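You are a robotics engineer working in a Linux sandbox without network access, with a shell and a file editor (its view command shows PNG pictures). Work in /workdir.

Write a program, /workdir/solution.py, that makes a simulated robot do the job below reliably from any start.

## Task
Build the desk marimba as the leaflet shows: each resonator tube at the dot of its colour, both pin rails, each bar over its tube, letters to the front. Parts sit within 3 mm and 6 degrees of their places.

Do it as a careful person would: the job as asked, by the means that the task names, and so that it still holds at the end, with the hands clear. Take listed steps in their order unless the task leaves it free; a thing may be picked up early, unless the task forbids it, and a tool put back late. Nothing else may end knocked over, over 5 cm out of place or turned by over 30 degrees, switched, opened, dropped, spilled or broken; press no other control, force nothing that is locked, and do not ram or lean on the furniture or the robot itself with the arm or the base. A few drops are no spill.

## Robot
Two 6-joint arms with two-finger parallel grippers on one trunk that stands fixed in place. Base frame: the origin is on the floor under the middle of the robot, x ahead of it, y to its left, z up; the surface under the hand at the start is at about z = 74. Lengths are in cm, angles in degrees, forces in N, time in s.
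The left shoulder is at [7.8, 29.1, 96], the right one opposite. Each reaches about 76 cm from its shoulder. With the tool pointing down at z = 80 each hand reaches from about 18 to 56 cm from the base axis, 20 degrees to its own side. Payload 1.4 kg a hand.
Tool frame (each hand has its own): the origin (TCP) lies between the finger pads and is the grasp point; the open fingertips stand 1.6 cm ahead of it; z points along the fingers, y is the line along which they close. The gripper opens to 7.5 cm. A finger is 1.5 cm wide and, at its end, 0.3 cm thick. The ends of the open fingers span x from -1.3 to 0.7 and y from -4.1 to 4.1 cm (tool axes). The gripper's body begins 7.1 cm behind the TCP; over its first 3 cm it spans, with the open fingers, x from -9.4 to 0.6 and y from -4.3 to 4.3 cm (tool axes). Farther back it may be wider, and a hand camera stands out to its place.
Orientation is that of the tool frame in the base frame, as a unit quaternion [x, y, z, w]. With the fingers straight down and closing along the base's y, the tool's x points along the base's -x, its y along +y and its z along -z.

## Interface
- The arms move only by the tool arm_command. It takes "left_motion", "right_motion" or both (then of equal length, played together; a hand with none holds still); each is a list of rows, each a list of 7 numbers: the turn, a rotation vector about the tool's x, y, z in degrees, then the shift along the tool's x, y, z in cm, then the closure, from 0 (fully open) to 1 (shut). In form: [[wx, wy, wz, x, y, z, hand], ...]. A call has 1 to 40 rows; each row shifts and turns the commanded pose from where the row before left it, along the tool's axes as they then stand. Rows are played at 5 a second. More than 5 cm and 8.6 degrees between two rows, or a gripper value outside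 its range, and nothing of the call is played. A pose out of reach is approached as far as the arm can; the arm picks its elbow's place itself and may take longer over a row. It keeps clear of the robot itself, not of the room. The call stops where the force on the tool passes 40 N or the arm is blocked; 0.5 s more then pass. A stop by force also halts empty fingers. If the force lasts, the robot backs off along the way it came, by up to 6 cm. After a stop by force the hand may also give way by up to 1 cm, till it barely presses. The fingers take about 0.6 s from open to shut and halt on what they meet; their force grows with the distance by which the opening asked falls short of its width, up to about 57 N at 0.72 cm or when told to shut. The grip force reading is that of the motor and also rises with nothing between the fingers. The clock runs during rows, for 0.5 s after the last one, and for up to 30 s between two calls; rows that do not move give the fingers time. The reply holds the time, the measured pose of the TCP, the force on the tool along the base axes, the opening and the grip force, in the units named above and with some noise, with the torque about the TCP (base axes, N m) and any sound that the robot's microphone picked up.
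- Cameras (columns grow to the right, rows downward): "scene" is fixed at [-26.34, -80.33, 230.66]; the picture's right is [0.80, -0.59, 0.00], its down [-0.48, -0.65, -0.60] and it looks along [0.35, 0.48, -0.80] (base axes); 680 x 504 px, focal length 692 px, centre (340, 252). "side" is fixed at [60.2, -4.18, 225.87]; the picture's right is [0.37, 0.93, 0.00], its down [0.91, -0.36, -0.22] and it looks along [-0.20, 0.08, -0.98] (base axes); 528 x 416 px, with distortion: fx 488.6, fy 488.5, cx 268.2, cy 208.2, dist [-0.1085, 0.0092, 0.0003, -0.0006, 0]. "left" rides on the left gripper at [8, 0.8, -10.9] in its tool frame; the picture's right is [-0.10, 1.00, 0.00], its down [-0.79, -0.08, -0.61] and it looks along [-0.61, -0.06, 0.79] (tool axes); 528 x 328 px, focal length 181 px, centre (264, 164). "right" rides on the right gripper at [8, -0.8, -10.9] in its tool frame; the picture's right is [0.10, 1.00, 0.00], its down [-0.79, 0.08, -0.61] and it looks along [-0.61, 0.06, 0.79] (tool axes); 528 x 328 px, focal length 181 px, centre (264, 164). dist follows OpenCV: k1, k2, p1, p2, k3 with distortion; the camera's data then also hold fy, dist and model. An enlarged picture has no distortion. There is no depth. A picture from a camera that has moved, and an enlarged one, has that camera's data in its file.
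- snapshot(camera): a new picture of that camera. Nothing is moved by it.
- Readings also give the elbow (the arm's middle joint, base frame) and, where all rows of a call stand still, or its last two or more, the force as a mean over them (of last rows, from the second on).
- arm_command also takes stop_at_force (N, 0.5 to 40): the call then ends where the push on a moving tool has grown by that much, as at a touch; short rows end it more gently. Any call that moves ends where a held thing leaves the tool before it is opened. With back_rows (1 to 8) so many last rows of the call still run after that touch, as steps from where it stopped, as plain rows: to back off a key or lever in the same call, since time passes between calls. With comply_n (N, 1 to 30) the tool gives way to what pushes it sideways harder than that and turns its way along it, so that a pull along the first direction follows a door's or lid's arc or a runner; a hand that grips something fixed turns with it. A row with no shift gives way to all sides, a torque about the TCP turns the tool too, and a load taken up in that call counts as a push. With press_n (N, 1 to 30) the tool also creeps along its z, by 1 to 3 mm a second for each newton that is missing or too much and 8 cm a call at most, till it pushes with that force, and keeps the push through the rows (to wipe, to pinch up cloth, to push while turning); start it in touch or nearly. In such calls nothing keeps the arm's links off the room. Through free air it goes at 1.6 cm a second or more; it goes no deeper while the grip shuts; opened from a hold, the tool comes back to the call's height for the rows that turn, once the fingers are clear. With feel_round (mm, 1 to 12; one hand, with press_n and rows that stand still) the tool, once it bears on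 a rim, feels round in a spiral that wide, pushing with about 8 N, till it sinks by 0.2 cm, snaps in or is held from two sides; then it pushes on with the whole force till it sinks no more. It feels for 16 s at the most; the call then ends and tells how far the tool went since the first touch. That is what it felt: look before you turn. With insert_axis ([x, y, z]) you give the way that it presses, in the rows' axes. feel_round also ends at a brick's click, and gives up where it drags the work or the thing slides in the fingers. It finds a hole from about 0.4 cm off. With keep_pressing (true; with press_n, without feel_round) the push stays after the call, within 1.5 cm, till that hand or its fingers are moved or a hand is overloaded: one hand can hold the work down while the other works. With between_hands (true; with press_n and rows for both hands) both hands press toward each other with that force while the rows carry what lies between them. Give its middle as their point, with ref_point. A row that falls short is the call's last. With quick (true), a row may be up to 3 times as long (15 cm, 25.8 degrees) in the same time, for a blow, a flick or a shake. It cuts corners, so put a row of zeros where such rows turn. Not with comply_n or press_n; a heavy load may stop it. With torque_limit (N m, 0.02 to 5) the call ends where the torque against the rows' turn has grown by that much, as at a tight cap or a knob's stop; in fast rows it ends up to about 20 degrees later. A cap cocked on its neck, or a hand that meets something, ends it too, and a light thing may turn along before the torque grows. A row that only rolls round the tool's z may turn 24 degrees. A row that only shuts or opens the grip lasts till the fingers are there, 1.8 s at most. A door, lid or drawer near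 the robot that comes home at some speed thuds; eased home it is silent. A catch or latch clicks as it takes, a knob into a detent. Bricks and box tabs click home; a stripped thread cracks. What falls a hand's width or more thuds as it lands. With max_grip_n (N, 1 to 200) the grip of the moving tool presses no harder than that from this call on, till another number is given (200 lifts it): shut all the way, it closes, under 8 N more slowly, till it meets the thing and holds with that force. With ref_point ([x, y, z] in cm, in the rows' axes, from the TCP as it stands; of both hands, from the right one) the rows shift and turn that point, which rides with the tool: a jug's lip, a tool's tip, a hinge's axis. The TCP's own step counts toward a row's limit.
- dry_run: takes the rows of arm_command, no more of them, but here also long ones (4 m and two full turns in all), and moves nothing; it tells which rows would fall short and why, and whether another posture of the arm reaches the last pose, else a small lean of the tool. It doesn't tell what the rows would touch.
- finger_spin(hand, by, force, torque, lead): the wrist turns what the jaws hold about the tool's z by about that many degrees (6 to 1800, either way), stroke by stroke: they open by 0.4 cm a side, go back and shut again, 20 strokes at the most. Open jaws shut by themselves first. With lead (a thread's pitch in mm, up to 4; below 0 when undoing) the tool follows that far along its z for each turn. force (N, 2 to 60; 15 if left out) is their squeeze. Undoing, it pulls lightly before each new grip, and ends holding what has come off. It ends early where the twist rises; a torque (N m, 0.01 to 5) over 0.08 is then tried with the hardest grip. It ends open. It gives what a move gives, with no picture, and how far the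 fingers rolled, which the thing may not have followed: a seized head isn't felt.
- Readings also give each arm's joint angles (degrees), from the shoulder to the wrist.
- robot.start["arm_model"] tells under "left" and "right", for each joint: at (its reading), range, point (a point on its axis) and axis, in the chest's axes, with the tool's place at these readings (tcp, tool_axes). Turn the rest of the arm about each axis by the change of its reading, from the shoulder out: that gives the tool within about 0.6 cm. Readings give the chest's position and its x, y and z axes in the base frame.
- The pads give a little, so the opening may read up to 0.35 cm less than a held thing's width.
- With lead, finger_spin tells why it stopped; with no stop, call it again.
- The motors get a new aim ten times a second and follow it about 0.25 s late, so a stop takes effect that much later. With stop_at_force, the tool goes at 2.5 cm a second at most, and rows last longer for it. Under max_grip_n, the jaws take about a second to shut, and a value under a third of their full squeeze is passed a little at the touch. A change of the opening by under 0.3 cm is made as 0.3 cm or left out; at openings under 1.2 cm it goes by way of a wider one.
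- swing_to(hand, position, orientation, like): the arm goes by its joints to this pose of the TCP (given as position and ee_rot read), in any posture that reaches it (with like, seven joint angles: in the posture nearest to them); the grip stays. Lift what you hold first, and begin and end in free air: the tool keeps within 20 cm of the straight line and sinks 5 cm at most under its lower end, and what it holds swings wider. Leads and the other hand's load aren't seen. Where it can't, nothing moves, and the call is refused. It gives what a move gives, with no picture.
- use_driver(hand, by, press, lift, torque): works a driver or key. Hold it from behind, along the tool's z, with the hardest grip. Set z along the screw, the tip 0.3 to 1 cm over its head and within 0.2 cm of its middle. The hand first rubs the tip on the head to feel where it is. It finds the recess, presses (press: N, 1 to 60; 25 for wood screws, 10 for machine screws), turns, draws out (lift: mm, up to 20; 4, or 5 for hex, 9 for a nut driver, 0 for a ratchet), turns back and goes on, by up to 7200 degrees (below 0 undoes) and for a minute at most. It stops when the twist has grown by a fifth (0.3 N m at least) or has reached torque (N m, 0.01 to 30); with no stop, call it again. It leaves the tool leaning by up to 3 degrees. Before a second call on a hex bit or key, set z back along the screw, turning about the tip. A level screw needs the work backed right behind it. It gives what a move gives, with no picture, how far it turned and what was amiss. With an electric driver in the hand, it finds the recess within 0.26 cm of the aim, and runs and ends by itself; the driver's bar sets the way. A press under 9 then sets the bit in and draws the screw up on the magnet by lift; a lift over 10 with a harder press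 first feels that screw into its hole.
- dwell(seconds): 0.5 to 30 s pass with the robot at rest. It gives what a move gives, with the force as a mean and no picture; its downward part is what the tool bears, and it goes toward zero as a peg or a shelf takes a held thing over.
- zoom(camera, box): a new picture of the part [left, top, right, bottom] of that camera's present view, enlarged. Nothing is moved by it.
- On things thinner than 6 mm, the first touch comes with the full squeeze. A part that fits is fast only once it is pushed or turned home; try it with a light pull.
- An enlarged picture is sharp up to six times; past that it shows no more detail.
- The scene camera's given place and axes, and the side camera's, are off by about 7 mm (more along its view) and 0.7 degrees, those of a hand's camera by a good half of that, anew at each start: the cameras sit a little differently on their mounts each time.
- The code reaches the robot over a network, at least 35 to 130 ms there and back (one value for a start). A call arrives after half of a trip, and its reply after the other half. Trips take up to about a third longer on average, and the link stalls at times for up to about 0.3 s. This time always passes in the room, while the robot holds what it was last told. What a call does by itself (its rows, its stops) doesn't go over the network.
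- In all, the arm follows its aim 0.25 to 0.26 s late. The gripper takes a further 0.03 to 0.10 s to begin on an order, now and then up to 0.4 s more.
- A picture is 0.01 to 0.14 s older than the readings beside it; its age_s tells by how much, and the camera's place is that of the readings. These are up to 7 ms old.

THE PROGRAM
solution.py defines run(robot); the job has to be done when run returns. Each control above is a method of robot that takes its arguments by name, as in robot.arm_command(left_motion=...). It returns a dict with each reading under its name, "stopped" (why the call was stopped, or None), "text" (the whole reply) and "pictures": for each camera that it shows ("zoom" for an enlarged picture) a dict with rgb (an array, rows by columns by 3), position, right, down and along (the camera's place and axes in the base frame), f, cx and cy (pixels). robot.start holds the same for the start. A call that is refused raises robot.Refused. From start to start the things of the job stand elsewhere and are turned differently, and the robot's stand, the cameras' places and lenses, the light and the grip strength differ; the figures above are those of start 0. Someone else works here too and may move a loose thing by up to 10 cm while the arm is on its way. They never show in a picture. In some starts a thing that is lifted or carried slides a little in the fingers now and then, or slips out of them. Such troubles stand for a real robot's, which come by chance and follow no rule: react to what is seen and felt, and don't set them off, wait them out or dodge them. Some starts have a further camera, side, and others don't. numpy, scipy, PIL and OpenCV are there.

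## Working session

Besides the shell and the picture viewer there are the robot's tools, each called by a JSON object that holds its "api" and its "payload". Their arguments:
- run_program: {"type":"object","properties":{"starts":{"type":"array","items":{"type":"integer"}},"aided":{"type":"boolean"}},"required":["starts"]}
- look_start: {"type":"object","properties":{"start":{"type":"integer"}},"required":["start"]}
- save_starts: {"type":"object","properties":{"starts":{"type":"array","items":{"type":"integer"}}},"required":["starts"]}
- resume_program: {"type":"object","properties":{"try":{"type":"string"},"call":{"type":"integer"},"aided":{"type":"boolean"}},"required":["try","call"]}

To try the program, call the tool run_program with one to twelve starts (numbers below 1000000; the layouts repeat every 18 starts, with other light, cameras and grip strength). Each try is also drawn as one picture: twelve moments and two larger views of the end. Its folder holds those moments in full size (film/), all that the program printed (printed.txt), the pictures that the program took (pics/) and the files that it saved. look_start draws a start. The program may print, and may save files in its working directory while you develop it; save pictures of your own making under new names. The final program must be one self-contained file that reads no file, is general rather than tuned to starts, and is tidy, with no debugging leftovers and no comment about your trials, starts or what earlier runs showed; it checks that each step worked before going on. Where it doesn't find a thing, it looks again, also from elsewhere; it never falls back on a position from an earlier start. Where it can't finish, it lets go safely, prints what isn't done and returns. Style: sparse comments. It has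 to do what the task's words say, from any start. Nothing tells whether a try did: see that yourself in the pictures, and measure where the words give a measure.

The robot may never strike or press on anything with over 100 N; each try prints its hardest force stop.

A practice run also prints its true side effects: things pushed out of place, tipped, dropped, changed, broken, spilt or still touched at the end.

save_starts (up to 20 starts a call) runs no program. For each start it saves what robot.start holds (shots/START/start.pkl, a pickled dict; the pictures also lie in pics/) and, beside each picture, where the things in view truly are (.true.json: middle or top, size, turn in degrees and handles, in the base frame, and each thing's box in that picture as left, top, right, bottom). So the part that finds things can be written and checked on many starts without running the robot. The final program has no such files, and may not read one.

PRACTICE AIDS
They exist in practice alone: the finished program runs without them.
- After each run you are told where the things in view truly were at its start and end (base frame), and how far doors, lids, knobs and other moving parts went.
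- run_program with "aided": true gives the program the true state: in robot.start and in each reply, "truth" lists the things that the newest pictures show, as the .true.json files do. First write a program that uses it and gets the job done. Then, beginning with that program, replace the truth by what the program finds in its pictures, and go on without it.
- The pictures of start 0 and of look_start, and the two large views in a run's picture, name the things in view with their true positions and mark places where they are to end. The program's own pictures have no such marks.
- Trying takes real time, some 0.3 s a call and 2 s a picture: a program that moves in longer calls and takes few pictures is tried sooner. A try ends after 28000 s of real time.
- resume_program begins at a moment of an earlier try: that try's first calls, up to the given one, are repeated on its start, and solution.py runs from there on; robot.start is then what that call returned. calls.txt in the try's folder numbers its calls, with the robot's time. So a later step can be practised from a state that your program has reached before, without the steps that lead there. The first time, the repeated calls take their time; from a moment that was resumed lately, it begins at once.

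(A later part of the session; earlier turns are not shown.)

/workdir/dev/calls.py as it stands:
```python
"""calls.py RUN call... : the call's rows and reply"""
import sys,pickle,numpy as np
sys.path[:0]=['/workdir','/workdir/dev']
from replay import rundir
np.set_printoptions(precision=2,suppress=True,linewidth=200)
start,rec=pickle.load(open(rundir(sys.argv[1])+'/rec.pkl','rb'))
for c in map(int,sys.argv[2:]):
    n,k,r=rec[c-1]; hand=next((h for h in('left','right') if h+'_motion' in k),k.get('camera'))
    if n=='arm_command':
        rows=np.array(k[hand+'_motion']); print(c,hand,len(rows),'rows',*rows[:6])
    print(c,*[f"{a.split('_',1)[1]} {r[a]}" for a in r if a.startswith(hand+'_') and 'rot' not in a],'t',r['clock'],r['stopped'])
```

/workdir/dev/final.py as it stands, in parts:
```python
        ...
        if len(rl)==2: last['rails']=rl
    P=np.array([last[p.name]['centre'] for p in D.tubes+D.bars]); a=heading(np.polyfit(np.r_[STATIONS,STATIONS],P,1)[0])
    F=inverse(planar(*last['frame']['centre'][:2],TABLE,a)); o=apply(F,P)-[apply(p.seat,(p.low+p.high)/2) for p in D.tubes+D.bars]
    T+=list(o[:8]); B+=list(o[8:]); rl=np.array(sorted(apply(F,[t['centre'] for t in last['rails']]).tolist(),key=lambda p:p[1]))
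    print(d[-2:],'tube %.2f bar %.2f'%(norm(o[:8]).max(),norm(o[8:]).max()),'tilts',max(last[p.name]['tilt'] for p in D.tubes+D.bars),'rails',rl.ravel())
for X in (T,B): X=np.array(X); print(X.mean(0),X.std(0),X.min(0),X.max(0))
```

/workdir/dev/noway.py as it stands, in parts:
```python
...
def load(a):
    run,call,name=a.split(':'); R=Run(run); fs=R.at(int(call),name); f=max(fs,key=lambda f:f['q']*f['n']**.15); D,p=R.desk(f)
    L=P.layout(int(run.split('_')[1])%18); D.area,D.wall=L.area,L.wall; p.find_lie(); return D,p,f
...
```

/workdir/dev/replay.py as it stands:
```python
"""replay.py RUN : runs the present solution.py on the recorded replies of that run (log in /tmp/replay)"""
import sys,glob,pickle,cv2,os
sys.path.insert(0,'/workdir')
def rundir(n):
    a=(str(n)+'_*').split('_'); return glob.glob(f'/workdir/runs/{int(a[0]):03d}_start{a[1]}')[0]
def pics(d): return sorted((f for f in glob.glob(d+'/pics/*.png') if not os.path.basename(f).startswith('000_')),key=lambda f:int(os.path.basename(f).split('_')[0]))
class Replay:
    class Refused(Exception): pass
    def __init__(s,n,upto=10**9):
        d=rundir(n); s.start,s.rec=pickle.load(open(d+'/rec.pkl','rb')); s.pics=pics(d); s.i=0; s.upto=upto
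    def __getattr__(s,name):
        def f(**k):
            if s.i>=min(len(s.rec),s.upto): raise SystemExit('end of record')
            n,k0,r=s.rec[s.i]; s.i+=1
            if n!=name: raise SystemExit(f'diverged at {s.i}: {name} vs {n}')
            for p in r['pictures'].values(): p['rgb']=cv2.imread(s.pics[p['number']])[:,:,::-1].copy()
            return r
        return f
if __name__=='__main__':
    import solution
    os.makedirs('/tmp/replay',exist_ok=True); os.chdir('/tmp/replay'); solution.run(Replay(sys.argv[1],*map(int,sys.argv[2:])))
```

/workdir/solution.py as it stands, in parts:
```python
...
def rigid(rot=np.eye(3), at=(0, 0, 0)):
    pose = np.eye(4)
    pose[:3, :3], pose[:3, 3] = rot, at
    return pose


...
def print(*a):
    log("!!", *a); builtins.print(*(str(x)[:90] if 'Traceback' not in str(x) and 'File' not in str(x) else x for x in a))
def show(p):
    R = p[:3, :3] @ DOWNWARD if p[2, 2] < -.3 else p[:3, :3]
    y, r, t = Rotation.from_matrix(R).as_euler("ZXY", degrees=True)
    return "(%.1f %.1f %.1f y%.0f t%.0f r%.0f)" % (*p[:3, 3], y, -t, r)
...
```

```bash
cd /workdir; cat > dev/touch.py <<'E'
"""touch.py RUN:call:hand ... : where along the hand a contact lies"""
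import sys,pickle; sys.path[:0]=['/workdir','/workdir/dev']
from solution import *; from replay import rundir
import builtins; print=builtins.print
for a in sys.argv[1:]:
    n,c,h=a.split(':'); r=pickle.load(open(rundir(n)+'/rec.pkl','rb'))[1][int(c)-1][2]
    T=rigid(Rotation.from_quat(r[h+'_ee_rot']).as_matrix(),r[h+'_position']); F=np.array(r[h+'_ft_force']); M=np.array(r[h+'_wrist_torque'])*100
    print(a,show(T),'gap',r[h+'_finger_gap'],'F',F,'lever',np.cross(F,M)/(F@F))
E
python3 dev/touch.py 18_25:626:left 18_25:627:left 18_26:707:left 18_25:659:left; python3 dev/calls.py 18_25 626 627 | cut -c1-330; sed -i "s/D.tubes+D.bars\]/D.tubes+D.bars[:7]]/g; s/for p in D.tubes+D.bars)/for p in D.tubes+D.bars[:7])/; s/np.r_\[STATIONS,STATIONS\]/np.r_[STATIONS,STATIONS[:7]]/; s/; rl=np.array(sorted.*//; s/,'rails',rl.ravel()//" dev/final.py; python3 dev/final.py 18; for d in runs/018*; do echo -n "${d: -2} "; grep mount $d/log.txt | sed 's/.*mount \([a-z]\)[a-z]* [0-9.]* \(\[[^]]*\]\).*/\1\2/' | tr '\n' ' '; awk '/ plan /{h=$7} / gap /{g=1} / grip /&&g{g=0; split($0,a,"[][]"); split(a[4],t," "); n[h]++; s[h]+=(t[1]<0?-t[1]:t[1])} END{for(k in n) printf "%s %.2f(%d) ",k,s[k]/n[k],n[k]; print ""}' $d/log.txt; done
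```

```text
18_25:626:left (36.1 22.9 76.6 y-2 t11 r-9) gap 4.28 F [-10.7  10.1  26.5] lever [ 7.38 -4.17  4.57]
18_25:627:left (36.1 22.9 76.7 y-2 t11 r-10) gap 4.31 F [-6.3  7.2 17.3] lever [ 6.63 -3.87  4.02]
18_26:707:left (38.4 38.2 75.6 y1 t18 r-8) gap 4.33 F [-1.9  0.5 16.5] lever [-0.3  2.2 -0.1]
18_25:659:left (35.4 30.2 75.8 y-1 t28 r-1) gap 5.74 F [-4.7  2.3 14.9] lever [-1.28 -2.93  0.05]
626 left 4 rows [-1.2  -0.28 -0.54  0.15  0.09  0.39  0.43] [-0.04  0.    0.01  0.12  0.1   0.68  0.43] [-0.04 -0.01  0.01  0.13  0.09  0.69  0.43] [0.   0.   0.   0.   0.   0.   0.43]
626 position [36.13, 22.94, 76.6] ft_force [-10.7, 10.1, 26.5] wrist_torque [-1.52, -2.49, 0.18] finger_gap 4.28 grasp_force 0.2 joint angles [7.8, 26.0, 0.0, 126.6, 15.6, 82.0, 7.9] elbow [19.41, 28.21, 119.69] t 929.0 None
627 left 2 rows [-1.49  0.2  -0.31  0.08  0.4   0.67  0.43] [0.   0.   0.   0.   0.   0.   0.43]
627 position [36.14, 22.88, 76.7] ft_force [-6.3, 7.2, 17.3] wrist_torque [-0.95, -1.41, 0.21] finger_gap 4.31 grasp_force 0.1 joint angles [7.6, 25.9, 0.0, 126.5, 15.8, 81.3, 7.7] elbow [19.4, 28.2, 119.8] t 930.2 stopped in row 2 (left hand): the force on the tool passed its limit at 46 N (the readings are from after the stop)
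18 tube 0.18 bar 0.17 tilts 0
19 tube 0.16 bar 0.23 tilts 0
21 tube 0.18 bar 0.26 tilts 0
22 tube 0.22 bar 0.25 tilts 0
24 tube 0.17 bar 0.15 tilts 0
25 tube 0.22 bar 0.18 tilts 0
26 tube 0.20 bar 0.22 tilts 0
27 tube 0.22 bar 0.22 tilts 0
28 tube 0.16 bar 0.22 tilts 0
29 tube 0.20 bar 0.29 tilts 0
30 tube 0.14 bar 0.18 tilts 0
34 tube 0.15 bar 0.16 tilts 0
[-0.01 -0.01 -0.04] [0.08 0.08 0.04] [-0.18 -0.19 -0.09] [0.16 0.19 0.01]
[-0.12 -0.01  0.03] [0.06 0.08 0.  ] [-0.25 -0.19  0.03] [0.16 0.16 0.03]
18 l[-0.07 -0.2   0.16] r[ 0.05  0.06 -0.23] left 0.02(19) right 0.03(8) 
19 l[-0.66 -0.23  0.6 ] r[-0.18  0.03  0.  ] left 0.03(12) right 0.03(7) 
21 l[ 0.16 -0.27  0.63] r[-0.28  0.1  -0.18] left 0.03(16) right 0.03(7) 
22 l[-0.   -0.27 -0.27] r[-0.09  0.2  -0.29] left 0.03(14) right 0.04(6) 
24 l[-0.32  0.09  0.69] r[0.46 0.04 0.09] left 0.02(14) right 0.02(8) 
25 l[-0.93 -0.11  0.63] r[-0.13  0.16 -0.03] left 0.03(11) right 0.02(8) 
26 l[-0.19 -0.49  0.12] r[-1.42  0.44  0.77] left 0.02(17) right 0.37(20) 
27 l[-0.65  0.02  0.31] r[-0.   -0.42  0.28] left 0.02(9) right 0.04(11) 
28 l[ 0.11 -0.23 -0.23] r[-0.44  0.18  0.1 ] left 0.02(9) right 0.03(12) 
29 l[0.13 0.11 0.26] r[-0.64 -0.24  0.4 ] left 0.03(16) right 0.05(11) 
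30 l[ 0.2   0.03 -0.2 ] r[-0.29 -0.55  1.22] left 0.03(15) right 0.41(17) 
34 l[0.04 0.56 0.09] r[ 0.2   0.36 -0.5 ] left 0.03(16) right 0.03(7) 
```

```bash
cd /workdir; ls; wc -l src/*.py; cat dev/build.py; cat src/a_geometry.py src/b_*.py
```

```text
dev
pics
runs
shots
solution.py
src
start0
  101 src/a_geometry.py
  153 src/b_parts.py
  340 src/c_vision.py
   91 src/d_kinematics.py
  193 src/e_arm.py
  238 src/f_desk.py
  164 src/g_plan.py
  335 src/h_job.py
 1615 total
import glob,sys,re
src=''.join(open(f).read().rstrip('\n')+'\n\n\n' for f in sorted(glob.glob('/workdir/src/*.py'))).rstrip('\n')+'\n'
if 'final' in sys.argv:
    src=''.join(l for l in src.splitlines(True) if not l.rstrip().endswith('#dbg'))
else:
    src+=open('/workdir/dev/debug.py').read()+'KINDS=%r\n'%([a for a in sys.argv[1:] if not a.endswith('.py')] or ['tube','rail','bar'],)
    for a in sys.argv[1:]:
        if a.endswith('.py'): src+=open(a).read()
open('/workdir/solution.py','w').write(src); compile(src,'s','exec'); print(src.count('\n'),'lines')
"""Builds the desk marimba: tubes, then pin rails, then bars.

Parts are found by fitting 3-D models to the hand cameras' pictures. A held part and the frame
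are fitted in the same pictures, so their relative pose does not depend on the arm's readings.
"""
import itertools
from collections import namedtuple
from functools import cached_property

import cv2
import numpy as np
from scipy.spatial.transform import Rotation

# ---------------------------------------------------------------- rigid poses

UP = np.array([0.0, 0.0, 1.0])
DOWNWARD = np.diag([-1.0, 1.0, -1.0])


def rigid(rot=np.eye(3), at=(0, 0, 0)):
    pose = np.eye(4)
    pose[:3, :3], pose[:3, 3] = rot, at
    return pose


def turn(*degrees):
    return Rotation.from_rotvec(np.ravel(degrees), degrees=True).as_matrix()


def turn_of(rot):
    return Rotation.from_matrix(rot[:3, :3]).as_rotvec(degrees=True)


def pointing(yaw, tilt=0.0, roll=0.0):
    """Tool axes with the fingers down, tipped away from the hand's camera by tilt."""
    return Rotation.from_euler("ZXY", [yaw, roll, -tilt], degrees=True).as_matrix() @ DOWNWARD


def planar(x, y, z, yaw=0.0):
    return rigid(turn(0, 0, yaw), (x, y, z))


def inverse(pose):
    return rigid(pose[:3, :3].T, -pose[:3, :3].T @ pose[:3, 3])


def apply(pose, points):
    return np.asarray(points, float) @ pose[:3, :3].T + pose[:3, 3]


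def carry(poses, points):
    """The points as each of the poses carries them."""
    return np.asarray(points) @ poses[:, :3, :3].transpose(0, 2, 1) + poses[:, None, :3, 3]


def shifted(pose, by):
    return rigid(pose[:3, :3], pose[:3, 3] + by)


def raised(pose, by):
    return shifted(pose, by * UP)


def turned(pose, rot, about):
    return rigid(rot @ pose[:3, :3], rot @ (pose[:3, 3] - about) + about)


def blend(a, b, share):
    rot = a[:3, :3] @ turn(share * turn_of(a[:3, :3].T @ b[:3, :3]))
    return rigid(rot, a[:3, 3] + share * (b[:3, 3] - a[:3, 3]))


def norm(v):
    return np.linalg.norm(v, axis=-1)


def unit(v):
    return v / np.maximum(norm(v), 1e-9)[..., None]


def wrap(degrees):
    return (degrees + 180) % 360 - 180


def heading(v):
    return np.degrees(np.arctan2(v[1], v[0]))


def lean(pose):
    return np.degrees(np.arccos(np.clip(pose[2, 2], -1, 1)))


def ring(x, y, z, radius, count):
    a = (np.arange(count) + 0.5) * 2 * np.pi / count
    return np.stack([x + radius * np.cos(a), y + radius * np.sin(a), np.full(count, float(z))], 1)


def grid(xs, ys, zs):
    return np.array(list(itertools.product(xs, ys, zs)), float)


# ---------------------------------------------------------------- the kit

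TABLE = 74.0
COLOURS = ("red", "orange", "yellow", "green", "teal", "blue", "purple", "pink")
GREY, BLACK, WOOD, ROSE, FELT, BRASS, METAL, BORE = range(8, 16)

# Per material: hue, saturation and log brightness against the table. Light hardly changes the hue.
HUE, SATURATION, BRIGHTNESS = np.array([
    (-28, 0.35, -0.7), (-5, 0.32, -0.45), (20, 0.29, -0.3), (90, 0.24, -0.85),
    (151, 0.25, -0.6), (-166, 0.29, -0.7), (-125, 0.19, -0.55), (-59, 0.145, -0.25),
    (0, 0, -0.05), (0, 0, -1.5), (5, 0.13, -0.5), (-14, 0.16, -1.05),
    (116, 0.12, -0.95), (13, 0.30, -1.0), (0, 0, -0.7), (-14, 0.10, -2.0)], np.float32).T
HUE_AXIS = np.exp(1j * np.radians(HUE))
SPREADS = np.stack([0.022 + 0.15 * SATURATION, np.where(SATURATION, 0.009, 0.022), np.where(SATURATION, 0.65, 0.5)])
SPREADS[:, METAL], SPREADS[:, BORE] = (0.025, 0.025, 0.9), (0.08, 0.04, 0.6)
CONTRAST = ~np.eye(len(HUE), dtype=bool)
CONTRAST[[GREY, METAL, WOOD, BRASS], [METAL, GREY, BRASS, WOOD]] = False

PITCH = 4.1
STATIONS = (np.arange(8) - 3.5) * PITCH
PLATE_TOP, BOARD_TOP, DOWEL_TOP, DOWEL_X = 7.42, 8.0, 9.82, 17.6
COLLAR, FELT_TOP, PIN_TOP = 1.42, 1.62, 4.22
PAD = np.array([0.0, 0.0, 1.1])
TILTS = (-20, -10, 0, 10, 20, 27, 34)

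Solid = namedtuple("Solid", "material x y half low high round taper holes lining")


def box(material, x, y, width, depth, low, high, holes=(), lining=BORE):
    return Solid(material, x, y, (width / 2, depth / 2), low, high, False, 0, holes, lining)


def rod(material, x, y, radius, low, high, holes=(), taper=0):
    return Solid(material, x, y, (radius, radius), low, high, True, taper, holes, METAL)


def peg(material, x, y, radius, low, high):
    return [rod(material, x, y, radius, low, high - 0.25), rod(material, x, y, radius, high - 0.25, high, taper=0.4)]


def corners_of(solids):
    return np.vstack([grid((s.x - s.half[0], s.x + s.half[0]), (s.y - s.half[1], s.y + s.half[1]),
                           (s.low, s.high)) for s in solids])


class Lie:
    """A way in which a part rests on the table, with the grasps that suit it.

    It is found by its key material. Fingers close along its own x, at one of the holds, and spins are
    the turns that leave it alike. A fallen part is to be brought into the lie named then, and may
    touch down there tipped by one of the tips.
    """

    def __init__(self, key, holds=(), tilts=TILTS, rolls=(0,), spins=(0,), rest=np.eye(4), then=None, tips=()):
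        self.key, self.rest, self.then, self.tips = key, rest, then, tips
        self.spins = np.array([planar(0, 0, 0, spin) for spin in spins])
        grasps, awkward = [], []
        for hold, yaw, tilt, roll in itertools.product(holds, (90,) if 180 in spins else (90, -90), tilts, rolls):
            rot = rest[:3, :3].T @ pointing(yaw, tilt, roll)
            grasps.append(rigid(rot, hold - rot @ PAD))
            awkward.append(((tilt - 8) / 25) ** 2 + (norm(hold[:2]) / 3.3) ** 2 + abs(roll) / 2)
        self.grasps, self.awkward = np.array(grasps), np.array(awkward) * (0.4 if then else 1)


class Body:
    """A piece of the kit; pose is where it was last seen.

    A part's seat is its place on the frame, entry the height over the seat at which it meets
    its hole or pins, and feet the points that must then line up.
    """
    least_edges = 25

    def __init__(self, name, solids):
        self.name, self.solids = name, solids
        self.low, self.high = corners_of(solids).min(0), corners_of(solids).max(0)
        self.shell = grid(*(np.linspace(a, b, 2 + int((b - a) / 2.5)) for a, b in zip(self.low, self.high)))
        self.pose, self.lie, self.seated = None, None, False

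    @property
    def centre(self):
        return apply(self.pose, (self.low + self.high) / 2)

    def find_lie(self):
        spins = self.lies[0].spins
        fits = np.array([(self.pose @ spins)[:, 2, :3] @ lie.rest[2, :3] for lie in self.lies])
        lie, spin = np.unravel_index(fits.round(6).argmax(), fits.shape)
        self.lie, self.pose = self.lies[lie], self.pose @ spins[spin]


class Frame(Body):
    least_edges = 100

    def __init__(self):
        solids = [box(BLACK, 0, 0, 33.44, 6.76, PLATE_TOP - 0.5, PLATE_TOP,
                      [(x, 0, 1.58) for x in STATIONS], BLACK)]
        solids += [rod(k, x, -2.6, 0.56, PLATE_TOP, PLATE_TOP + 0.06) for k, x in enumerate(STATIONS)]
        solids += [box(WOOD, 0, y, 33.44, 0.9, 0.9, 3.2) for y in (-4.0, 4.0)]
        for x, depth, dowel in ((-DOWEL_X, 15.1, 5.8), (DOWEL_X, 11.8, 4.14)):
            solids.append(box(WOOD, x, 0, 1.76, depth, 0.4, BOARD_TOP))
            solids += [s for y in (-dowel, dowel) for s in peg(METAL, x, y, 0.3, BOARD_TOP, DOWEL_TOP)]
        super().__init__("frame", solids)
        self.lies = [Lie(key) for key in (0, 3, 5, 7, WOOD)]


class Tube(Body):
    width, feet, play = 3.6, np.zeros((1, 3)), 0.08

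    def __init__(self, k):
        height = (7.35, 6.5, 5.7, 5.3, 4.6, 4.0, 3.5, 3.3)[k]
        neck, bore = height - COLLAR, [(0, 0, 1.38)]
        super().__init__(f"{COLOURS[k]} tube", [rod(k, 0, 0, 1.8, height - 0.09, height, bore, 0.7),
                                                rod(k, 0, 0, 1.8, neck, height - 0.09, bore),
                                                rod(METAL, 0, 0, 1.5, 0, neck)])
        self.seat, self.entry = planar(STATIONS[k], 0, PLATE_TOP - neck), neck
        hold, steep, spins = np.array([0, 0, height - 0.85]), (-42, -35, -28, *TILTS, 41, 47), range(0, 360, 15)
        upright = Lie(k, [hold], spins=spins)
        lying = Lie(k, [hold], steep, rest=rigid(turn(heading((0.3, neck)), 0, 0), 1.5 * UP),
                    then=upright, tips=(-8, 0, 8))
        inverted = Lie(k, [hold - 0.3 * UP], steep, spins=spins, rest=rigid(turn(180, 0, 0), height * UP),
                       then=lying, tips=(-20, 0, 20))
        self.lies = upright, lying, inverted


class Rail(Body):
    """Held by two neighbouring pins, so that the camera sees both of its ends."""
    width, feet, play, least_edges = PITCH + 0.38, grid((-DOWEL_X, DOWEL_X), [0], [0]), 0.1, 70

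    def __init__(self, side):
        solids = [box(WOOD, 0, 0, 37.0, 1.54, 0, 1.4, [(x, 0, 0.31) for x in self.feet[:, 0]]),
                  box(FELT, 0, 0, 32.7, 1.15, 1.4, FELT_TOP)]
        solids += [s for x in STATIONS for s in peg(BRASS, x, 0, 0.19, FELT_TOP, PIN_TOP)]
        super().__init__("rear rail" if side > 0 else "front rail", solids)
        self.seat, self.entry = planar(0, side * 4.968, BOARD_TOP, -side * 2.7), DOWEL_TOP - BOARD_TOP
        gaps, tilts = PITCH * np.arange(-2, 3), (-30, *TILTS, 41)
        upright = Lie(FELT, grid(gaps, [0], [2.8]), tilts, spins=(0, 180))
        self.lies = upright, Lie(WOOD, grid(gaps, [0.2], [3.45]), tilts, rest=rigid(turn(90, 0, 0), 0.77 * UP),
                                 then=upright, tips=(0, 18))


class Bar(Body):
    width, play = 3.4, 0.12

    def __init__(self, k):
        length = 20.5 - 0.7 * k
        self.feet = grid([0], (-0.276 * length, 0.276 * length), [0])
        super().__init__(f"{COLOURS[k]} bar", [
            box(ROSE, 0, 0, 3.4, length, 0, 1.5, [(0, y, 0.3) for y in self.feet[:, 1]]),
            rod(k, 0, 1.7 - length / 2, 1.07, 1.5, 1.51)])
        self.seat, self.entry = planar(STATIONS[k], 0, BOARD_TOP + FELT_TOP), PIN_TOP - FELT_TOP
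        holds = grid([0], (1.9 - length / 2, -2.5, 0, 2.5, length / 2 - 1.9), [0.95])
        upright = Lie(k, holds, rolls=(-8, 0, 8))
        self.lies = upright, Lie(ROSE, holds[::4] - 0.3 * UP, (-28, *TILTS),
                                 rest=rigid(turn(180, 0, 0), 1.5 * UP), then=upright, tips=(-72, 72))
```

```bash
cd /workdir; cat src/c_*.py src/d_*.py
```

```text
# ---------------------------------------------------------------- seeing


def cast(solid, origin, rays):
    """Depth at which each ray meets the solid, inf where it misses."""
    o = origin - (solid.x, solid.y, 0)
    rays = np.where(np.abs(rays) < 1e-9, 1e-9, rays)
    a, b = (solid.low - o[2]) / rays[:, 2], (solid.high - o[2]) / rays[:, 2]
    near, far = np.minimum(a, b), np.maximum(a, b)
    if solid.round:
        radius, growth = solid.half[0] - solid.taper * (o[2] - solid.low), -solid.taper * rays[:, 2]
        square, middle = (rays[:, :2] ** 2).sum(1) - growth ** 2, radius * growth - rays[:, :2] @ o[:2]
        root = np.sqrt(np.maximum(middle ** 2 - square * (o[:2] @ o[:2] - radius ** 2), 0))
        near = np.maximum(near, (middle - root) / square)
        far = np.minimum(far, np.where(square > 0, (middle + root) / square, np.inf))
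    else:
        for i in (0, 1):
            a, b = (-solid.half[i] - o[i]) / rays[:, i], (solid.half[i] - o[i]) / rays[:, i]
            near, far = np.maximum(near, np.minimum(a, b)), np.minimum(far, np.maximum(a, b))
    hit = (near < far) & (near > 0)
    in_hole = np.zeros(len(rays), bool)
    for x, y, radius in solid.holes:
        enters = norm(o[:2] + near[:, None] * rays[:, :2] - (x, y)) < radius
        leaves = norm(o[:2] + far[:, None] * rays[:, :2] - (x, y)) < radius
        hit &= ~(enters & leaves)
        in_hole |= enters
    return np.where(hit, near, np.inf), in_hole


def trace(bodies, eye, rays):
    """Depth, material and running number of the solid that each ray meets first."""
    depth, material, owner = np.full(len(rays), np.inf), np.full(len(rays), GREY), np.full(len(rays), -1)
    numbers = itertools.count()
    for solids, pose in bodies:
        origin, local = apply(inverse(pose), eye), rays @ pose[:3, :3]
        directions = unit(local)
        for solid, number in zip(solids, numbers):
            middle = (solid.x, solid.y, (solid.low + solid.high) / 2) - origin
            size = solid.half[0] ** 2 + solid.half[1] ** 2 + (solid.high - solid.low) ** 2 / 4
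            near = np.flatnonzero((directions @ middle) ** 2 > middle @ middle - size)
            if len(near):
                d, in_hole = cast(solid, origin, local[near])
                first = d < depth[near]
                near, in_hole = near[first], in_hole[first]
                depth[near] = d[first]
                material[near] = np.where(in_hole, solid.lining, solid.material)
                owner[near] = np.where(in_hole, -1, number)
    return depth, material, owner


def outline(solid, eye, step=0.25):
    """The solid's edges as seen from the eye, each as the middles and directions of its short pieces."""
    edges, base = [], (solid.x, solid.y, 0)

    def line(a, b):
        a, b = np.add(a, base), np.add(b, base)
        count = 1 + int(norm(b - a) / step)
        edges.append((a + np.outer((np.arange(count) + 0.5) / count, b - a), np.tile((b - a) / count, (count, 1))))

    def circle(x, y, z, radius):
        rim = ring(x, y, z, radius, max(14, int(2 * np.pi * radius / step)))
        edges.append((rim + base, (rim - (x, y, z))[:, [1, 0, 2]] * (-1, 1, 0) * 2 * np.pi / len(rim)))

    levels = (solid.high, solid.low) if solid.high - solid.low > 0.1 else (solid.high,)
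    if solid.round:
        radius = {z: solid.half[0] - solid.taper * (z - solid.low) for z in (solid.low, solid.high, eye[2])}
        for z in levels:
            circle(0, 0, z, radius[z])
        to_eye = eye[:2] - (solid.x, solid.y)
        if norm(to_eye) > abs(radius[eye[2]]):
            for side in (-1, 1):
                a = np.radians(heading(to_eye)) + side * np.arccos(radius[eye[2]] / norm(to_eye))
                line(*[(radius[z] * np.cos(a), radius[z] * np.sin(a), z) for z in (solid.low, solid.high)])
    else:
        corners = np.array([(-1, -1), (1, -1), (1, 1), (-1, 1)]) * solid.half
        for a, b in zip(corners, np.roll(corners, 1, 0)):
            line((*a, solid.low), (*a, solid.high))
            for z in levels:
                line((*a, z), (*b, z))
    for (x, y, radius), z in itertools.product(solid.holes, levels):
        circle(x, y, z, radius)
    return edges


def shade(rgb):
    """Chroma, as a complex number whose angle is the hue, and log brightness of white-balanced colours."""
    red, green, blue = np.moveaxis(rgb + 0.03, -1, 0)
    total = red + green + blue
    return (0.707 * (red - blue) + 0.408j * (2 * green - red - blue)) / total, np.log(total / 3)


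def likeness(chroma, brightness, material):
    turned_chroma, lighter = chroma / HUE_AXIS[material], brightness - BRIGHTNESS[material]
    full, spread = SATURATION[material], SPREADS[:, material]
    paler = turned_chroma.real - np.clip(turned_chroma.real, full * np.exp(-1.4 * np.maximum(lighter, 0)), full)
    grain = 0.003 * np.exp(-brightness)
    distance = ((paler / np.hypot(spread[0], grain)) ** 2 + (lighter / spread[2]) ** 2
                + (turned_chroma.imag / np.hypot(spread[1] + 0.03 * abs(chroma), grain)) ** 2)
    return np.square(np.square(1 / (1 + distance / 6)))


class View:
    """One picture, with the camera's pose in the base frame."""

    def __init__(self, picture, pose, white, hidden=()):
        self.rgb = picture["rgb"].astype(np.float32) / np.asarray(white, np.float32)
        self.f, self.centre = picture["f"], np.array([picture["cx"], picture["cy"]])
        self.size = np.array(self.rgb.shape[1::-1])
        self.pose = pose
        self.free = np.ones(self.rgb.shape[:2], np.uint8)
        for corners in hidden:
            hull = cv2.convexHull(np.clip(self.project(corners), -1e4, 1e4).astype(np.int32))
            cv2.fillConvexPoly(self.free, hull, 0)
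        self.free[[0, 1, -2, -1]] = 0
        self.free[:, [0, 1, -2, -1]] = 0

    def project(self, points):
        q = (points - self.pose[:3, 3]) @ self.pose[:3, :3]
        return self.centre + self.f * q[..., :2] / np.maximum(q[..., 2:], 0.05)

    def rays(self, pixels):
        flat = (pixels - self.centre) / self.f
        return np.c_[flat, np.ones(len(flat))] @ self.pose[:3, :3].T

    def at_height(self, pixels, z):
        rays = self.rays(pixels)
        depth = (z - self.pose[2, 3]) / np.minimum(rays[:, 2], -1e-3)
        return self.pose[:3, 3] + rays * depth[:, None]

    def cells(self, pixels):
        cell = np.clip(pixels, 0, self.size - 1).astype(int)
        return cell[..., 1], cell[..., 0]

    def sees(self, pixels):
        return self.free[self.cells(pixels)] > 0

    def colours(self, pixels):
        pixels = (pixels - 0.5).astype(np.float32)
        return cv2.remap(self.rgb, pixels[..., 0], pixels[..., 1], cv2.INTER_LINEAR,
                         borderMode=cv2.BORDER_REPLICATE)

    @cached_property
    def shares(self):
        """For each material, how likely each pixel shows it."""
        shades = shade(cv2.GaussianBlur(self.rgb, (0, 0), 0.7))
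        like = np.stack([likeness(*shades, material) for material in range(len(HUE))])
        return like / (like.sum(0) + 1e-4)


Edges = namedtuple("Edges", "points normals inner outer clean body worth")


def visible_edges(view, bodies, others):
    """Points on the bodies' edges that part two materials; clean ones have no other edge close by.

    Bodies and others are lists of (solids, pose); others only hide or back the edges.
    The points of a long edge are worth less each, as they tend to be mistaken together.
    """
    eye = view.pose[:3, 3]
    placed = [(solid, pose) for solids, pose in bodies for solid in solids]
    lines = [(apply(pose, middles), directions @ pose[:3, :3].T, np.full(len(middles), number))
             for number, (solid, pose) in enumerate(placed)
             for middles, directions in outline(solid, apply(inverse(pose), eye))]
    points, pieces, owners = map(np.concatenate, zip(*lines))
    line = np.repeat(np.arange(len(lines)), [len(middles) for middles, _, _ in lines])
    pixels = view.project(points)
    strokes = 100 * (view.project(points + 0.01 * pieces) - pixels)
    keep = np.diff(np.cumsum(norm(strokes) * view.sees(pixels)) // 3.5, prepend=0) > 0
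    points, pixels, owners, line = points[keep], pixels[keep], owners[keep], line[keep]
    normals = unit(strokes[keep])[:, ::-1] * (1, -1)
    rays = view.rays(np.vstack([pixels + s * normals for s in (-2.0, -0.3, 0.3, 2.0)]))
    depth, material, owner = (table.reshape(4, -1) for table in trace([*bodies, *others], eye, rays))
    flip = owner[1] != owners
    normals[flip] *= -1
    for table in (depth, material, owner):
        table[:, flip] = table[::-1, flip]
    own_depth = (points - eye) @ view.pose[:3, 2]
    keep = ((owner[1] == owners) & CONTRAST[material[0], material[3]] & CONTRAST[material[1], material[2]]
            & (depth[1] > own_depth - 0.6) & (depth[2] > own_depth - 0.3)
            & view.sees(pixels - 4 * normals) & view.sees(pixels + 4 * normals))
    clean = (material[0] == material[1]) & (material[2] == material[3])
    body = np.repeat(np.arange(len(bodies)), [len(solids) for solids, _ in bodies])[owners]
    worth = 1.5 / (1 + np.bincount(line, keep)[line] / 16)
    return Edges(*(column[keep] for column in (points, normals, material[0], material[3], clean, body, worth)))


def match_edges(view, edges, reach):
    """Offset along each normal, in pixels, of the matching edge, and how sure the match is."""
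    pixels, normals = view.project(edges.points), edges.normals
    steps = np.arange(-reach - 3, reach + 4.0)
    line = pixels[:, None] + steps[:, None] * normals[:, None]
    along = (normals[:, ::-1] * (1, -1))[:, None]
    rgb = (view.colours(line - along) + view.colours(line) + view.colours(line + along)) / 3
    shades = shade(rgb)
    own, other = likeness(*shades, edges.inner[:, None]), likeness(*shades, edges.outer[:, None])
    inside = own / (own + other + 0.003)
    outside = (other + 0.001) / (own + other + 0.003)
    slope = norm(rgb[:, 2:] - rgb[:, :-2])
    contrast = slope / (norm(rgb[:, 2:] + rgb[:, :-2]) / 2 + 0.1)
    left, mid, right = slope[:, 1:-3], slope[:, 2:-2], slope[:, 3:-1]
    seen = view.sees(line)
    typical = np.maximum(inside[:, 1:-5], inside[:, :-6]) * np.maximum(outside[:, 5:-1], outside[:, 6:])
    # Sheen and exposure change a colour, but hardly the way in which it differs from its neighbour.
    found, known = (np.stack([chroma.real, chroma.imag, 0.15 * brightness], -1)
                    for chroma, brightness in (shades, (SATURATION * HUE_AXIS, BRIGHTNESS)))
    expected = unit(known[edges.inner] - known[edges.outer])
    agreement = (unit(found[:, 1:-5] - found[:, 5:-1]) * expected[:, None]).sum(-1)
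    sure = (np.maximum(typical, 0.3 * np.maximum(agreement, 0) ** 4) * np.tanh(contrast[:, 2:-2] / 0.2)
            * ((mid >= left) & (mid > right) & seen[:, :-6] & seen[:, 6:]))
    best = np.argmax(sure * np.exp(-0.7 * (steps[3:-3] / reach) ** 2), 1)
    at = np.arange(len(best)), best
    fine = 0.5 * (right[at] - left[at]) / np.maximum(2 * mid[at] - left[at] - right[at], 1e-6)
    return steps[3:-3][best] + np.clip(fine, -0.5, 0.5), sure[at]


def edge_terms(pose, view, edges, local, target, sure, reach, tighten, plays):
    """Per edge point: how it moves with the pose, its error, its weight, whether it is in place, its body."""
    points, blur = apply(pose, local), np.where(edges.clean, 0, 1.2)
    error = ((target - view.project(points)) * edges.normals).sum(1)
    q = (points - view.pose[:3, 3]) @ view.pose[:3, :3]
    pull = np.c_[edges.normals, -(edges.normals * q[:, :2]).sum(1) / q[:, 2]] * (view.f / q[:, 2:])
    pull = pull @ view.pose[:3, :3].T
    spread = np.hypot(max(0.6, tighten * reach), blur)
    weight = edges.worth * sure / (1 + (error / spread) ** 2) ** 1.5 / (1 + spread ** 2 + 2 * blur)
    weight *= np.where(edges.inner < len(COLOURS), 1 + min(tighten * reach, 3) ** 2, 1)
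    close = (sure > 0) & (np.abs(error) < np.hypot(np.maximum(1, (0.07 + plays[edges.body]) * view.f / q[:, 2]), blur))
    return np.c_[np.radians(np.cross(points - pose[:3, 3], pull)), pull], error, weight, close, edges.body


def hue_votes(matches):
    """How many of the kit's colours show inside the edges as they should, less those that show otherwise."""
    chroma = np.zeros(len(HUE), complex)
    for view, edges, *_ in matches:
        inside = view.rgb[view.cells(view.project(edges.points) - 2 * edges.normals)]
        np.add.at(chroma, edges.inner, shade(inside)[0])
    shown = np.flatnonzero(abs(chroma[:len(COLOURS)]) > 0.4)
    hues = (chroma[shown, None] / HUE_AXIS[:len(COLOURS)]).real.argmax(1)
    return 2 * (hues == shown).sum() - len(shown)


Fit = namedtuple("Fit", "pose quality count score spread hues")


def fit(views, bodies, pose, loose, others, search):
    """Refines the pose of joined bodies, each given as (solids, place, play), by their edges.

    loose gives the doubt in the starting pose about (degrees) and along (cm) its own axes.
    Quality is the share of the expected edges that was found in place, and is low as well
    if those are missing that fix the body in some one direction. Score is the number found
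    less the number missing, and spread the pose's covariance.
    """
    start, plays = pose, np.array([play for _, _, play in bodies])
    axes = np.kron(np.eye(2), pose[:3, :3]) / loose
    weight = axes @ axes.T
    for span in [s for s in (search, search, search / 2, search / 4) if s > 0.2] + [0.2, 0.15]:
        placed, matches = [(solids, pose @ at) for solids, at, _ in bodies], []
        for view in views:
            edges = visible_edges(view, placed, others)
            if len(edges.points):
                scale = view.f / np.median((edges.points - view.pose[:3, 3]) @ view.pose[:3, 2])
                reach = int(np.clip(span * scale, 3, 45))
                offset, sure = match_edges(view, edges, reach)
                target = view.project(edges.points) + offset[:, None] * edges.normals
                matches.append((view, edges, apply(inverse(pose), edges.points), target, sure * (sure > 0.12), reach))
        if sum(np.count_nonzero(match[4]) for match in matches) < 8:
            return Fit(pose, 0.0, 0, 0, None, 0)
        for tighten in (0.6, 0.4, 0.25, 0.15, 0.15):
            drift = np.r_[turn_of(pose[:3, :3] @ start[:3, :3].T), pose[:3, 3] - start[:3, 3]]
            terms = map(np.concatenate, zip(*(edge_terms(pose, *match, tighten, plays) for match in matches)))
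            rows, errors, weights, close, owners = terms
            lhs, rhs = weight.copy(), -weight @ drift
            for owner in np.unique(owners):
                own = owners == owner
                weighted = rows[own].T * weights[own]
                give = np.eye(6) + weighted @ rows[own] * (plays[owner] * np.array([4, 4, 4, 1, 1, 0.5])) ** 2
                weighted = np.linalg.solve(give, weighted)
                lhs, rhs = lhs + weighted @ rows[own], rhs + weighted @ errors[own]
            change = np.linalg.solve(lhs, rhs)
            pose = rigid(turn(change[:3]) @ pose[:3, :3], pose[:3, 3] + change[3:])
    worth = np.concatenate([edges.worth for _, edges, *_ in matches])
    pulls = unit(rows[:, 3:])[:, :2] * np.sqrt(worth)[:, None]
    shares = np.linalg.solve(pulls.T @ pulls + 2 * np.eye(2), pulls[close].T @ pulls[close] + 1.3 * np.eye(2))
    quality = min(np.average(close, weights=worth), 1.4 * np.linalg.eigvals(shares).real.min())
    return Fit(pose, quality, len(close), worth @ (2 * close - 1), np.linalg.inv(lhs), hue_votes(matches))


def probes(solids, rest):
    """Points on top of a resting body, by material, and points just beside it."""
    corners = apply(rest, corners_of(solids))
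    low, high = corners.min(0) - 1.5, corners.max(0) + 1.5
    xs, ys = np.arange(low[0], high[0], 0.2), np.arange(low[1], high[1], 0.2)
    eye = 2000 * UP
    rays = unit(grid(xs, ys, [0]) - eye)
    depth, material, _ = trace([(solids, rest)], eye, rays)
    plain = np.isin(material, (GREY, METAL))
    points = eye + rays * np.where(plain, np.median(depth[~plain]), depth)[:, None]
    away = cv2.distanceTransform(plain.reshape(len(xs), -1).astype(np.uint8), cv2.DIST_L2, 3).ravel()
    rng = np.random.default_rng(0)
    groups = {m: rng.permutation(points[material == m])[:int(2 * np.sqrt((material == m).sum()))]
              for m in np.unique(material) if m not in (GREY, METAL, BORE, BRASS)}
    return groups, rng.permutation(points[(away > 3) & (away < 6)])[:40]


def candidates(view, solids, rest, key, allowed, most):
    """Likely poses of a body that lies as in rest, but anywhere and turned any way."""
    groups, beside = probes(solids, rest)
    anchor = groups[key][np.argmin(norm(groups[key] - groups[key].mean(0)))]
    seeds = view.at_height(np.argwhere((view.shares[key] > 0.4) & (view.free > 0))[:, ::-1] + 0.5, anchor[2])
    seeds = seeds[allowed(seeds)]
    for cell in (0.3, 0.5, 0.8, 1.2, 2.0):
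        seeds = seeds[np.unique(np.round(seeds[:, :2] / cell), axis=0, return_index=True)[1]]
        if len(seeds) < 350:
            break
    if not len(seeds):
        return []
    own = view.shares[list(groups)].sum(0)
    tests = [(points, view.shares[m], np.sqrt(len(points))) for m, points in groups.items()]
    tests.append((beside, 1 - own, 5.0))
    yaws = np.arange(0, 360, np.degrees(0.5 / norm(beside - anchor).max()))
    scores = np.zeros((len(yaws), len(seeds)))
    for score, yaw in zip(scores, yaws):
        rot = turn(0, 0, yaw)
        for points, share, weight in tests:
            cells = view.cells(view.project(seeds[:, None] + (points - anchor) @ rot.T))
            score += weight * np.log(np.where(view.free[cells], share[cells], 0.3).mean(1) + 0.05)
    scores = np.exp(scores / sum(t[2] for t in tests))
    poses, extent = [], np.abs(corners_of(solids)).max(0) + 0.8
    for flat in np.argsort(-scores, axis=None)[:3000]:
        i, j = np.unravel_index(flat, scores.shape)
        if scores[i, j] < 0.35 or len(poses) >= most:
            break
        rot = turn(0, 0, yaws[i])
        pose = rigid(rot, seeds[j] - rot @ anchor) @ rest
        if all((np.abs(apply(inverse(other), pose[:3, 3])) > extent).any() for other in poses):
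            poses.append(pose)
            if 45 < lean(rest) < 135:
                poses.append(turned(pose, turn(0, 0, 180), seeds[j]))
    return poses


# ---------------------------------------------------------------- the arms' geometry

HANDS = ("left", "right")
SIDE = {"left": 1, "right": -1}
UPPER_ARM, FOREARM, WRIST_LINK, ELBOW_STRAIGHT = 26.4, 25.23, 7.4, 13.77
WRIST = np.array([-4.4, 0, -16.63])
CAMERA_BLOCK = np.array([8.8, 0, -12.3])
ARM_BASE = {hand: np.array([6.0, 30.0 * SIDE[hand], 96.0]) for hand in HANDS}
BASE_PLATE = np.array([(-16.4, -42.3, 78.4), (16.4, 42.3, 84.7)])
FULL_GAP = 7.5


def joint_angles(hand, poses):
    """Swing, shoulder, elbow, wrist pitch, wrist yaw and roll for tool poses (..., 4, 4)."""
    x, y, z = (poses[..., :3, i] for i in range(3))
    wrist = poses[..., :3, 3] + poses[..., :3, :3] @ WRIST - ARM_BASE[hand]
    out = unit(wrist * (1, 1, 0))
    pitch = np.arctan2((z * out).sum(-1), z[..., 2]) % (2 * np.pi)
    r = (wrist * out).sum(-1) - 2.0 - WRIST_LINK * np.sin(pitch)
    h = wrist[..., 2] - WRIST_LINK * np.cos(pitch)
    cosine = (r * r + h * h - UPPER_ARM ** 2 - FOREARM ** 2) / (2 * UPPER_ARM * FOREARM)
    bend = np.arccos(np.clip(cosine, -1, 1))
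    shoulder = np.arctan2(r, h) - np.arctan2(FOREARM * np.sin(bend), UPPER_ARM + FOREARM * np.cos(bend))
    elbow = bend + np.radians(ELBOW_STRAIGHT)
    hinge = -np.cos(pitch)[..., None] * out + np.sin(pitch)[..., None] * UP
    return np.degrees(np.stack([
        np.arctan2(out[..., 1], out[..., 0]), shoulder, elbow - np.maximum(cosine - 1, 0),
        pitch - shoulder - elbow, np.arcsin(np.clip((z * np.cross(UP, out)).sum(-1), -1, 1)),
        np.arctan2((hinge * y).sum(-1), -(hinge * x).sum(-1))], -1))


def reach_margin(hand, poses):
    """Degrees that the tightest joint has left, or their like in stretch; below zero is out of reach."""
    q = joint_angles(hand, poses)
    joints = np.minimum(q - (-120, -40, 0, -88, -70, -118), (120, 118, 168, 88, 70, 118) - q).min(-1)
    slack = (UPPER_ARM + FOREARM) * (1 - np.cos(np.radians(q[..., 2] - ELBOW_STRAIGHT) / 2)) - 0.6
    tip = poses[..., :2, 3] - ARM_BASE[hand][:2]
    apart = np.minimum(norm(tip) - 11, norm(tip + poses[..., :2, :3] @ CAMERA_BLOCK) - 9)
    return np.minimum(joints, 5 * np.minimum(slack, apart))


def plate_room(points):
    return norm(points - np.clip(points, *BASE_PLATE))


def sight_room(tools, spots):
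    """By how much the hand camera's line of sight to a spot passes the robot's base plate."""
    eyes = tools[..., :3, 3] + tools[..., :3, :3] @ CAMERA_BLOCK
    return np.min([plate_room(eyes + share * (spots - eyes)) for share in np.linspace(0.1, 0.8, 12)], 0)


def run_up(hand, pose):
    """A pose just above, from which every joint turns past its friction on the way down."""
    nudged = np.array([pose @ rigid(turn(step[:3]), step[3:]) for step in 0.01 * np.eye(6)])
    slopes = (joint_angles(hand, nudged) - joint_angles(hand, pose)) / 0.01
    step = np.linalg.lstsq(slopes.T, (-0.35, -1.2, -1.8, 3.0, 0.8, 0.8), rcond=None)[0].clip(-2.5, 2.5)
    return pose @ rigid(turn(step[:3]), step[3:])


def crossing(hand, start, end):
    """Poses along a straight way on which the wrist's joints turn evenly, and so within their range."""
    ends = joint_angles(hand, np.array([start, end]))
    wrists = np.c_[ends[:, 1:4].sum(1), -ends[:, 4], ends[:, 5]]
    count = 2 + int(max(norm(end[:3, 3] - start[:3, 3]) / 3, norm(wrists[1] - wrists[0]) / 6))
    poses = []
    for at, angles in zip(np.linspace(start[:3, 3], end[:3, 3], count), np.linspace(*wrists, count)):
        rot, out = Rotation.from_euler("YXZ", angles, degrees=True).as_matrix(), (at - ARM_BASE[hand])[:2]
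        aside = np.degrees(np.arcsin(np.clip(rot[1] @ WRIST / norm(out), -1, 1)))
        poses.append(rigid(turn(0, 0, heading(out) + aside) @ rot, at))
    return poses


def finger(side, gap, faces=(0, 1)):
    """Points on a finger's inner (0) and outer (1) face, in the tool frame."""
    levels = (-7.0, -5.5, -4.0, -2.0, 0.0, 1.5)
    points = []
    for z in (1.5, 1.0, 0.5, *range(0, -8, -1)):
        back = np.interp(z, levels, (-9.5, -8.4, -5.2, -3.2, -1.9, -1.2))
        thickness = np.interp(z, levels, (2.3, 2.3, 1.6, 0.9, 0.6, 0.3))
        points.append(grid(np.linspace(back, 0.65, 5), [side * (gap / 2 + f * thickness) for f in faces], [z]))
    return np.vstack(points)


def gripper(gap):
    """Points on the outside of the hand, in the tool frame."""
    return np.vstack([finger(-1, gap, [1]), finger(1, gap, [1]),
                      grid(np.linspace(-9.4, 0.6, 4), np.linspace(-4.3, 4.3, 4), [-7.1]),
                      grid((-9.4, 0.6), (-4.3, 4.3), [-9]), *(ring(-4.4, 0, z, 5, 6) for z in (-14, -19, -24)),
                      CAMERA_BLOCK + grid((-1.4, 1.4), (-2, 2), (-1.4, 1.4)), [(4, 0, -11)]])
```

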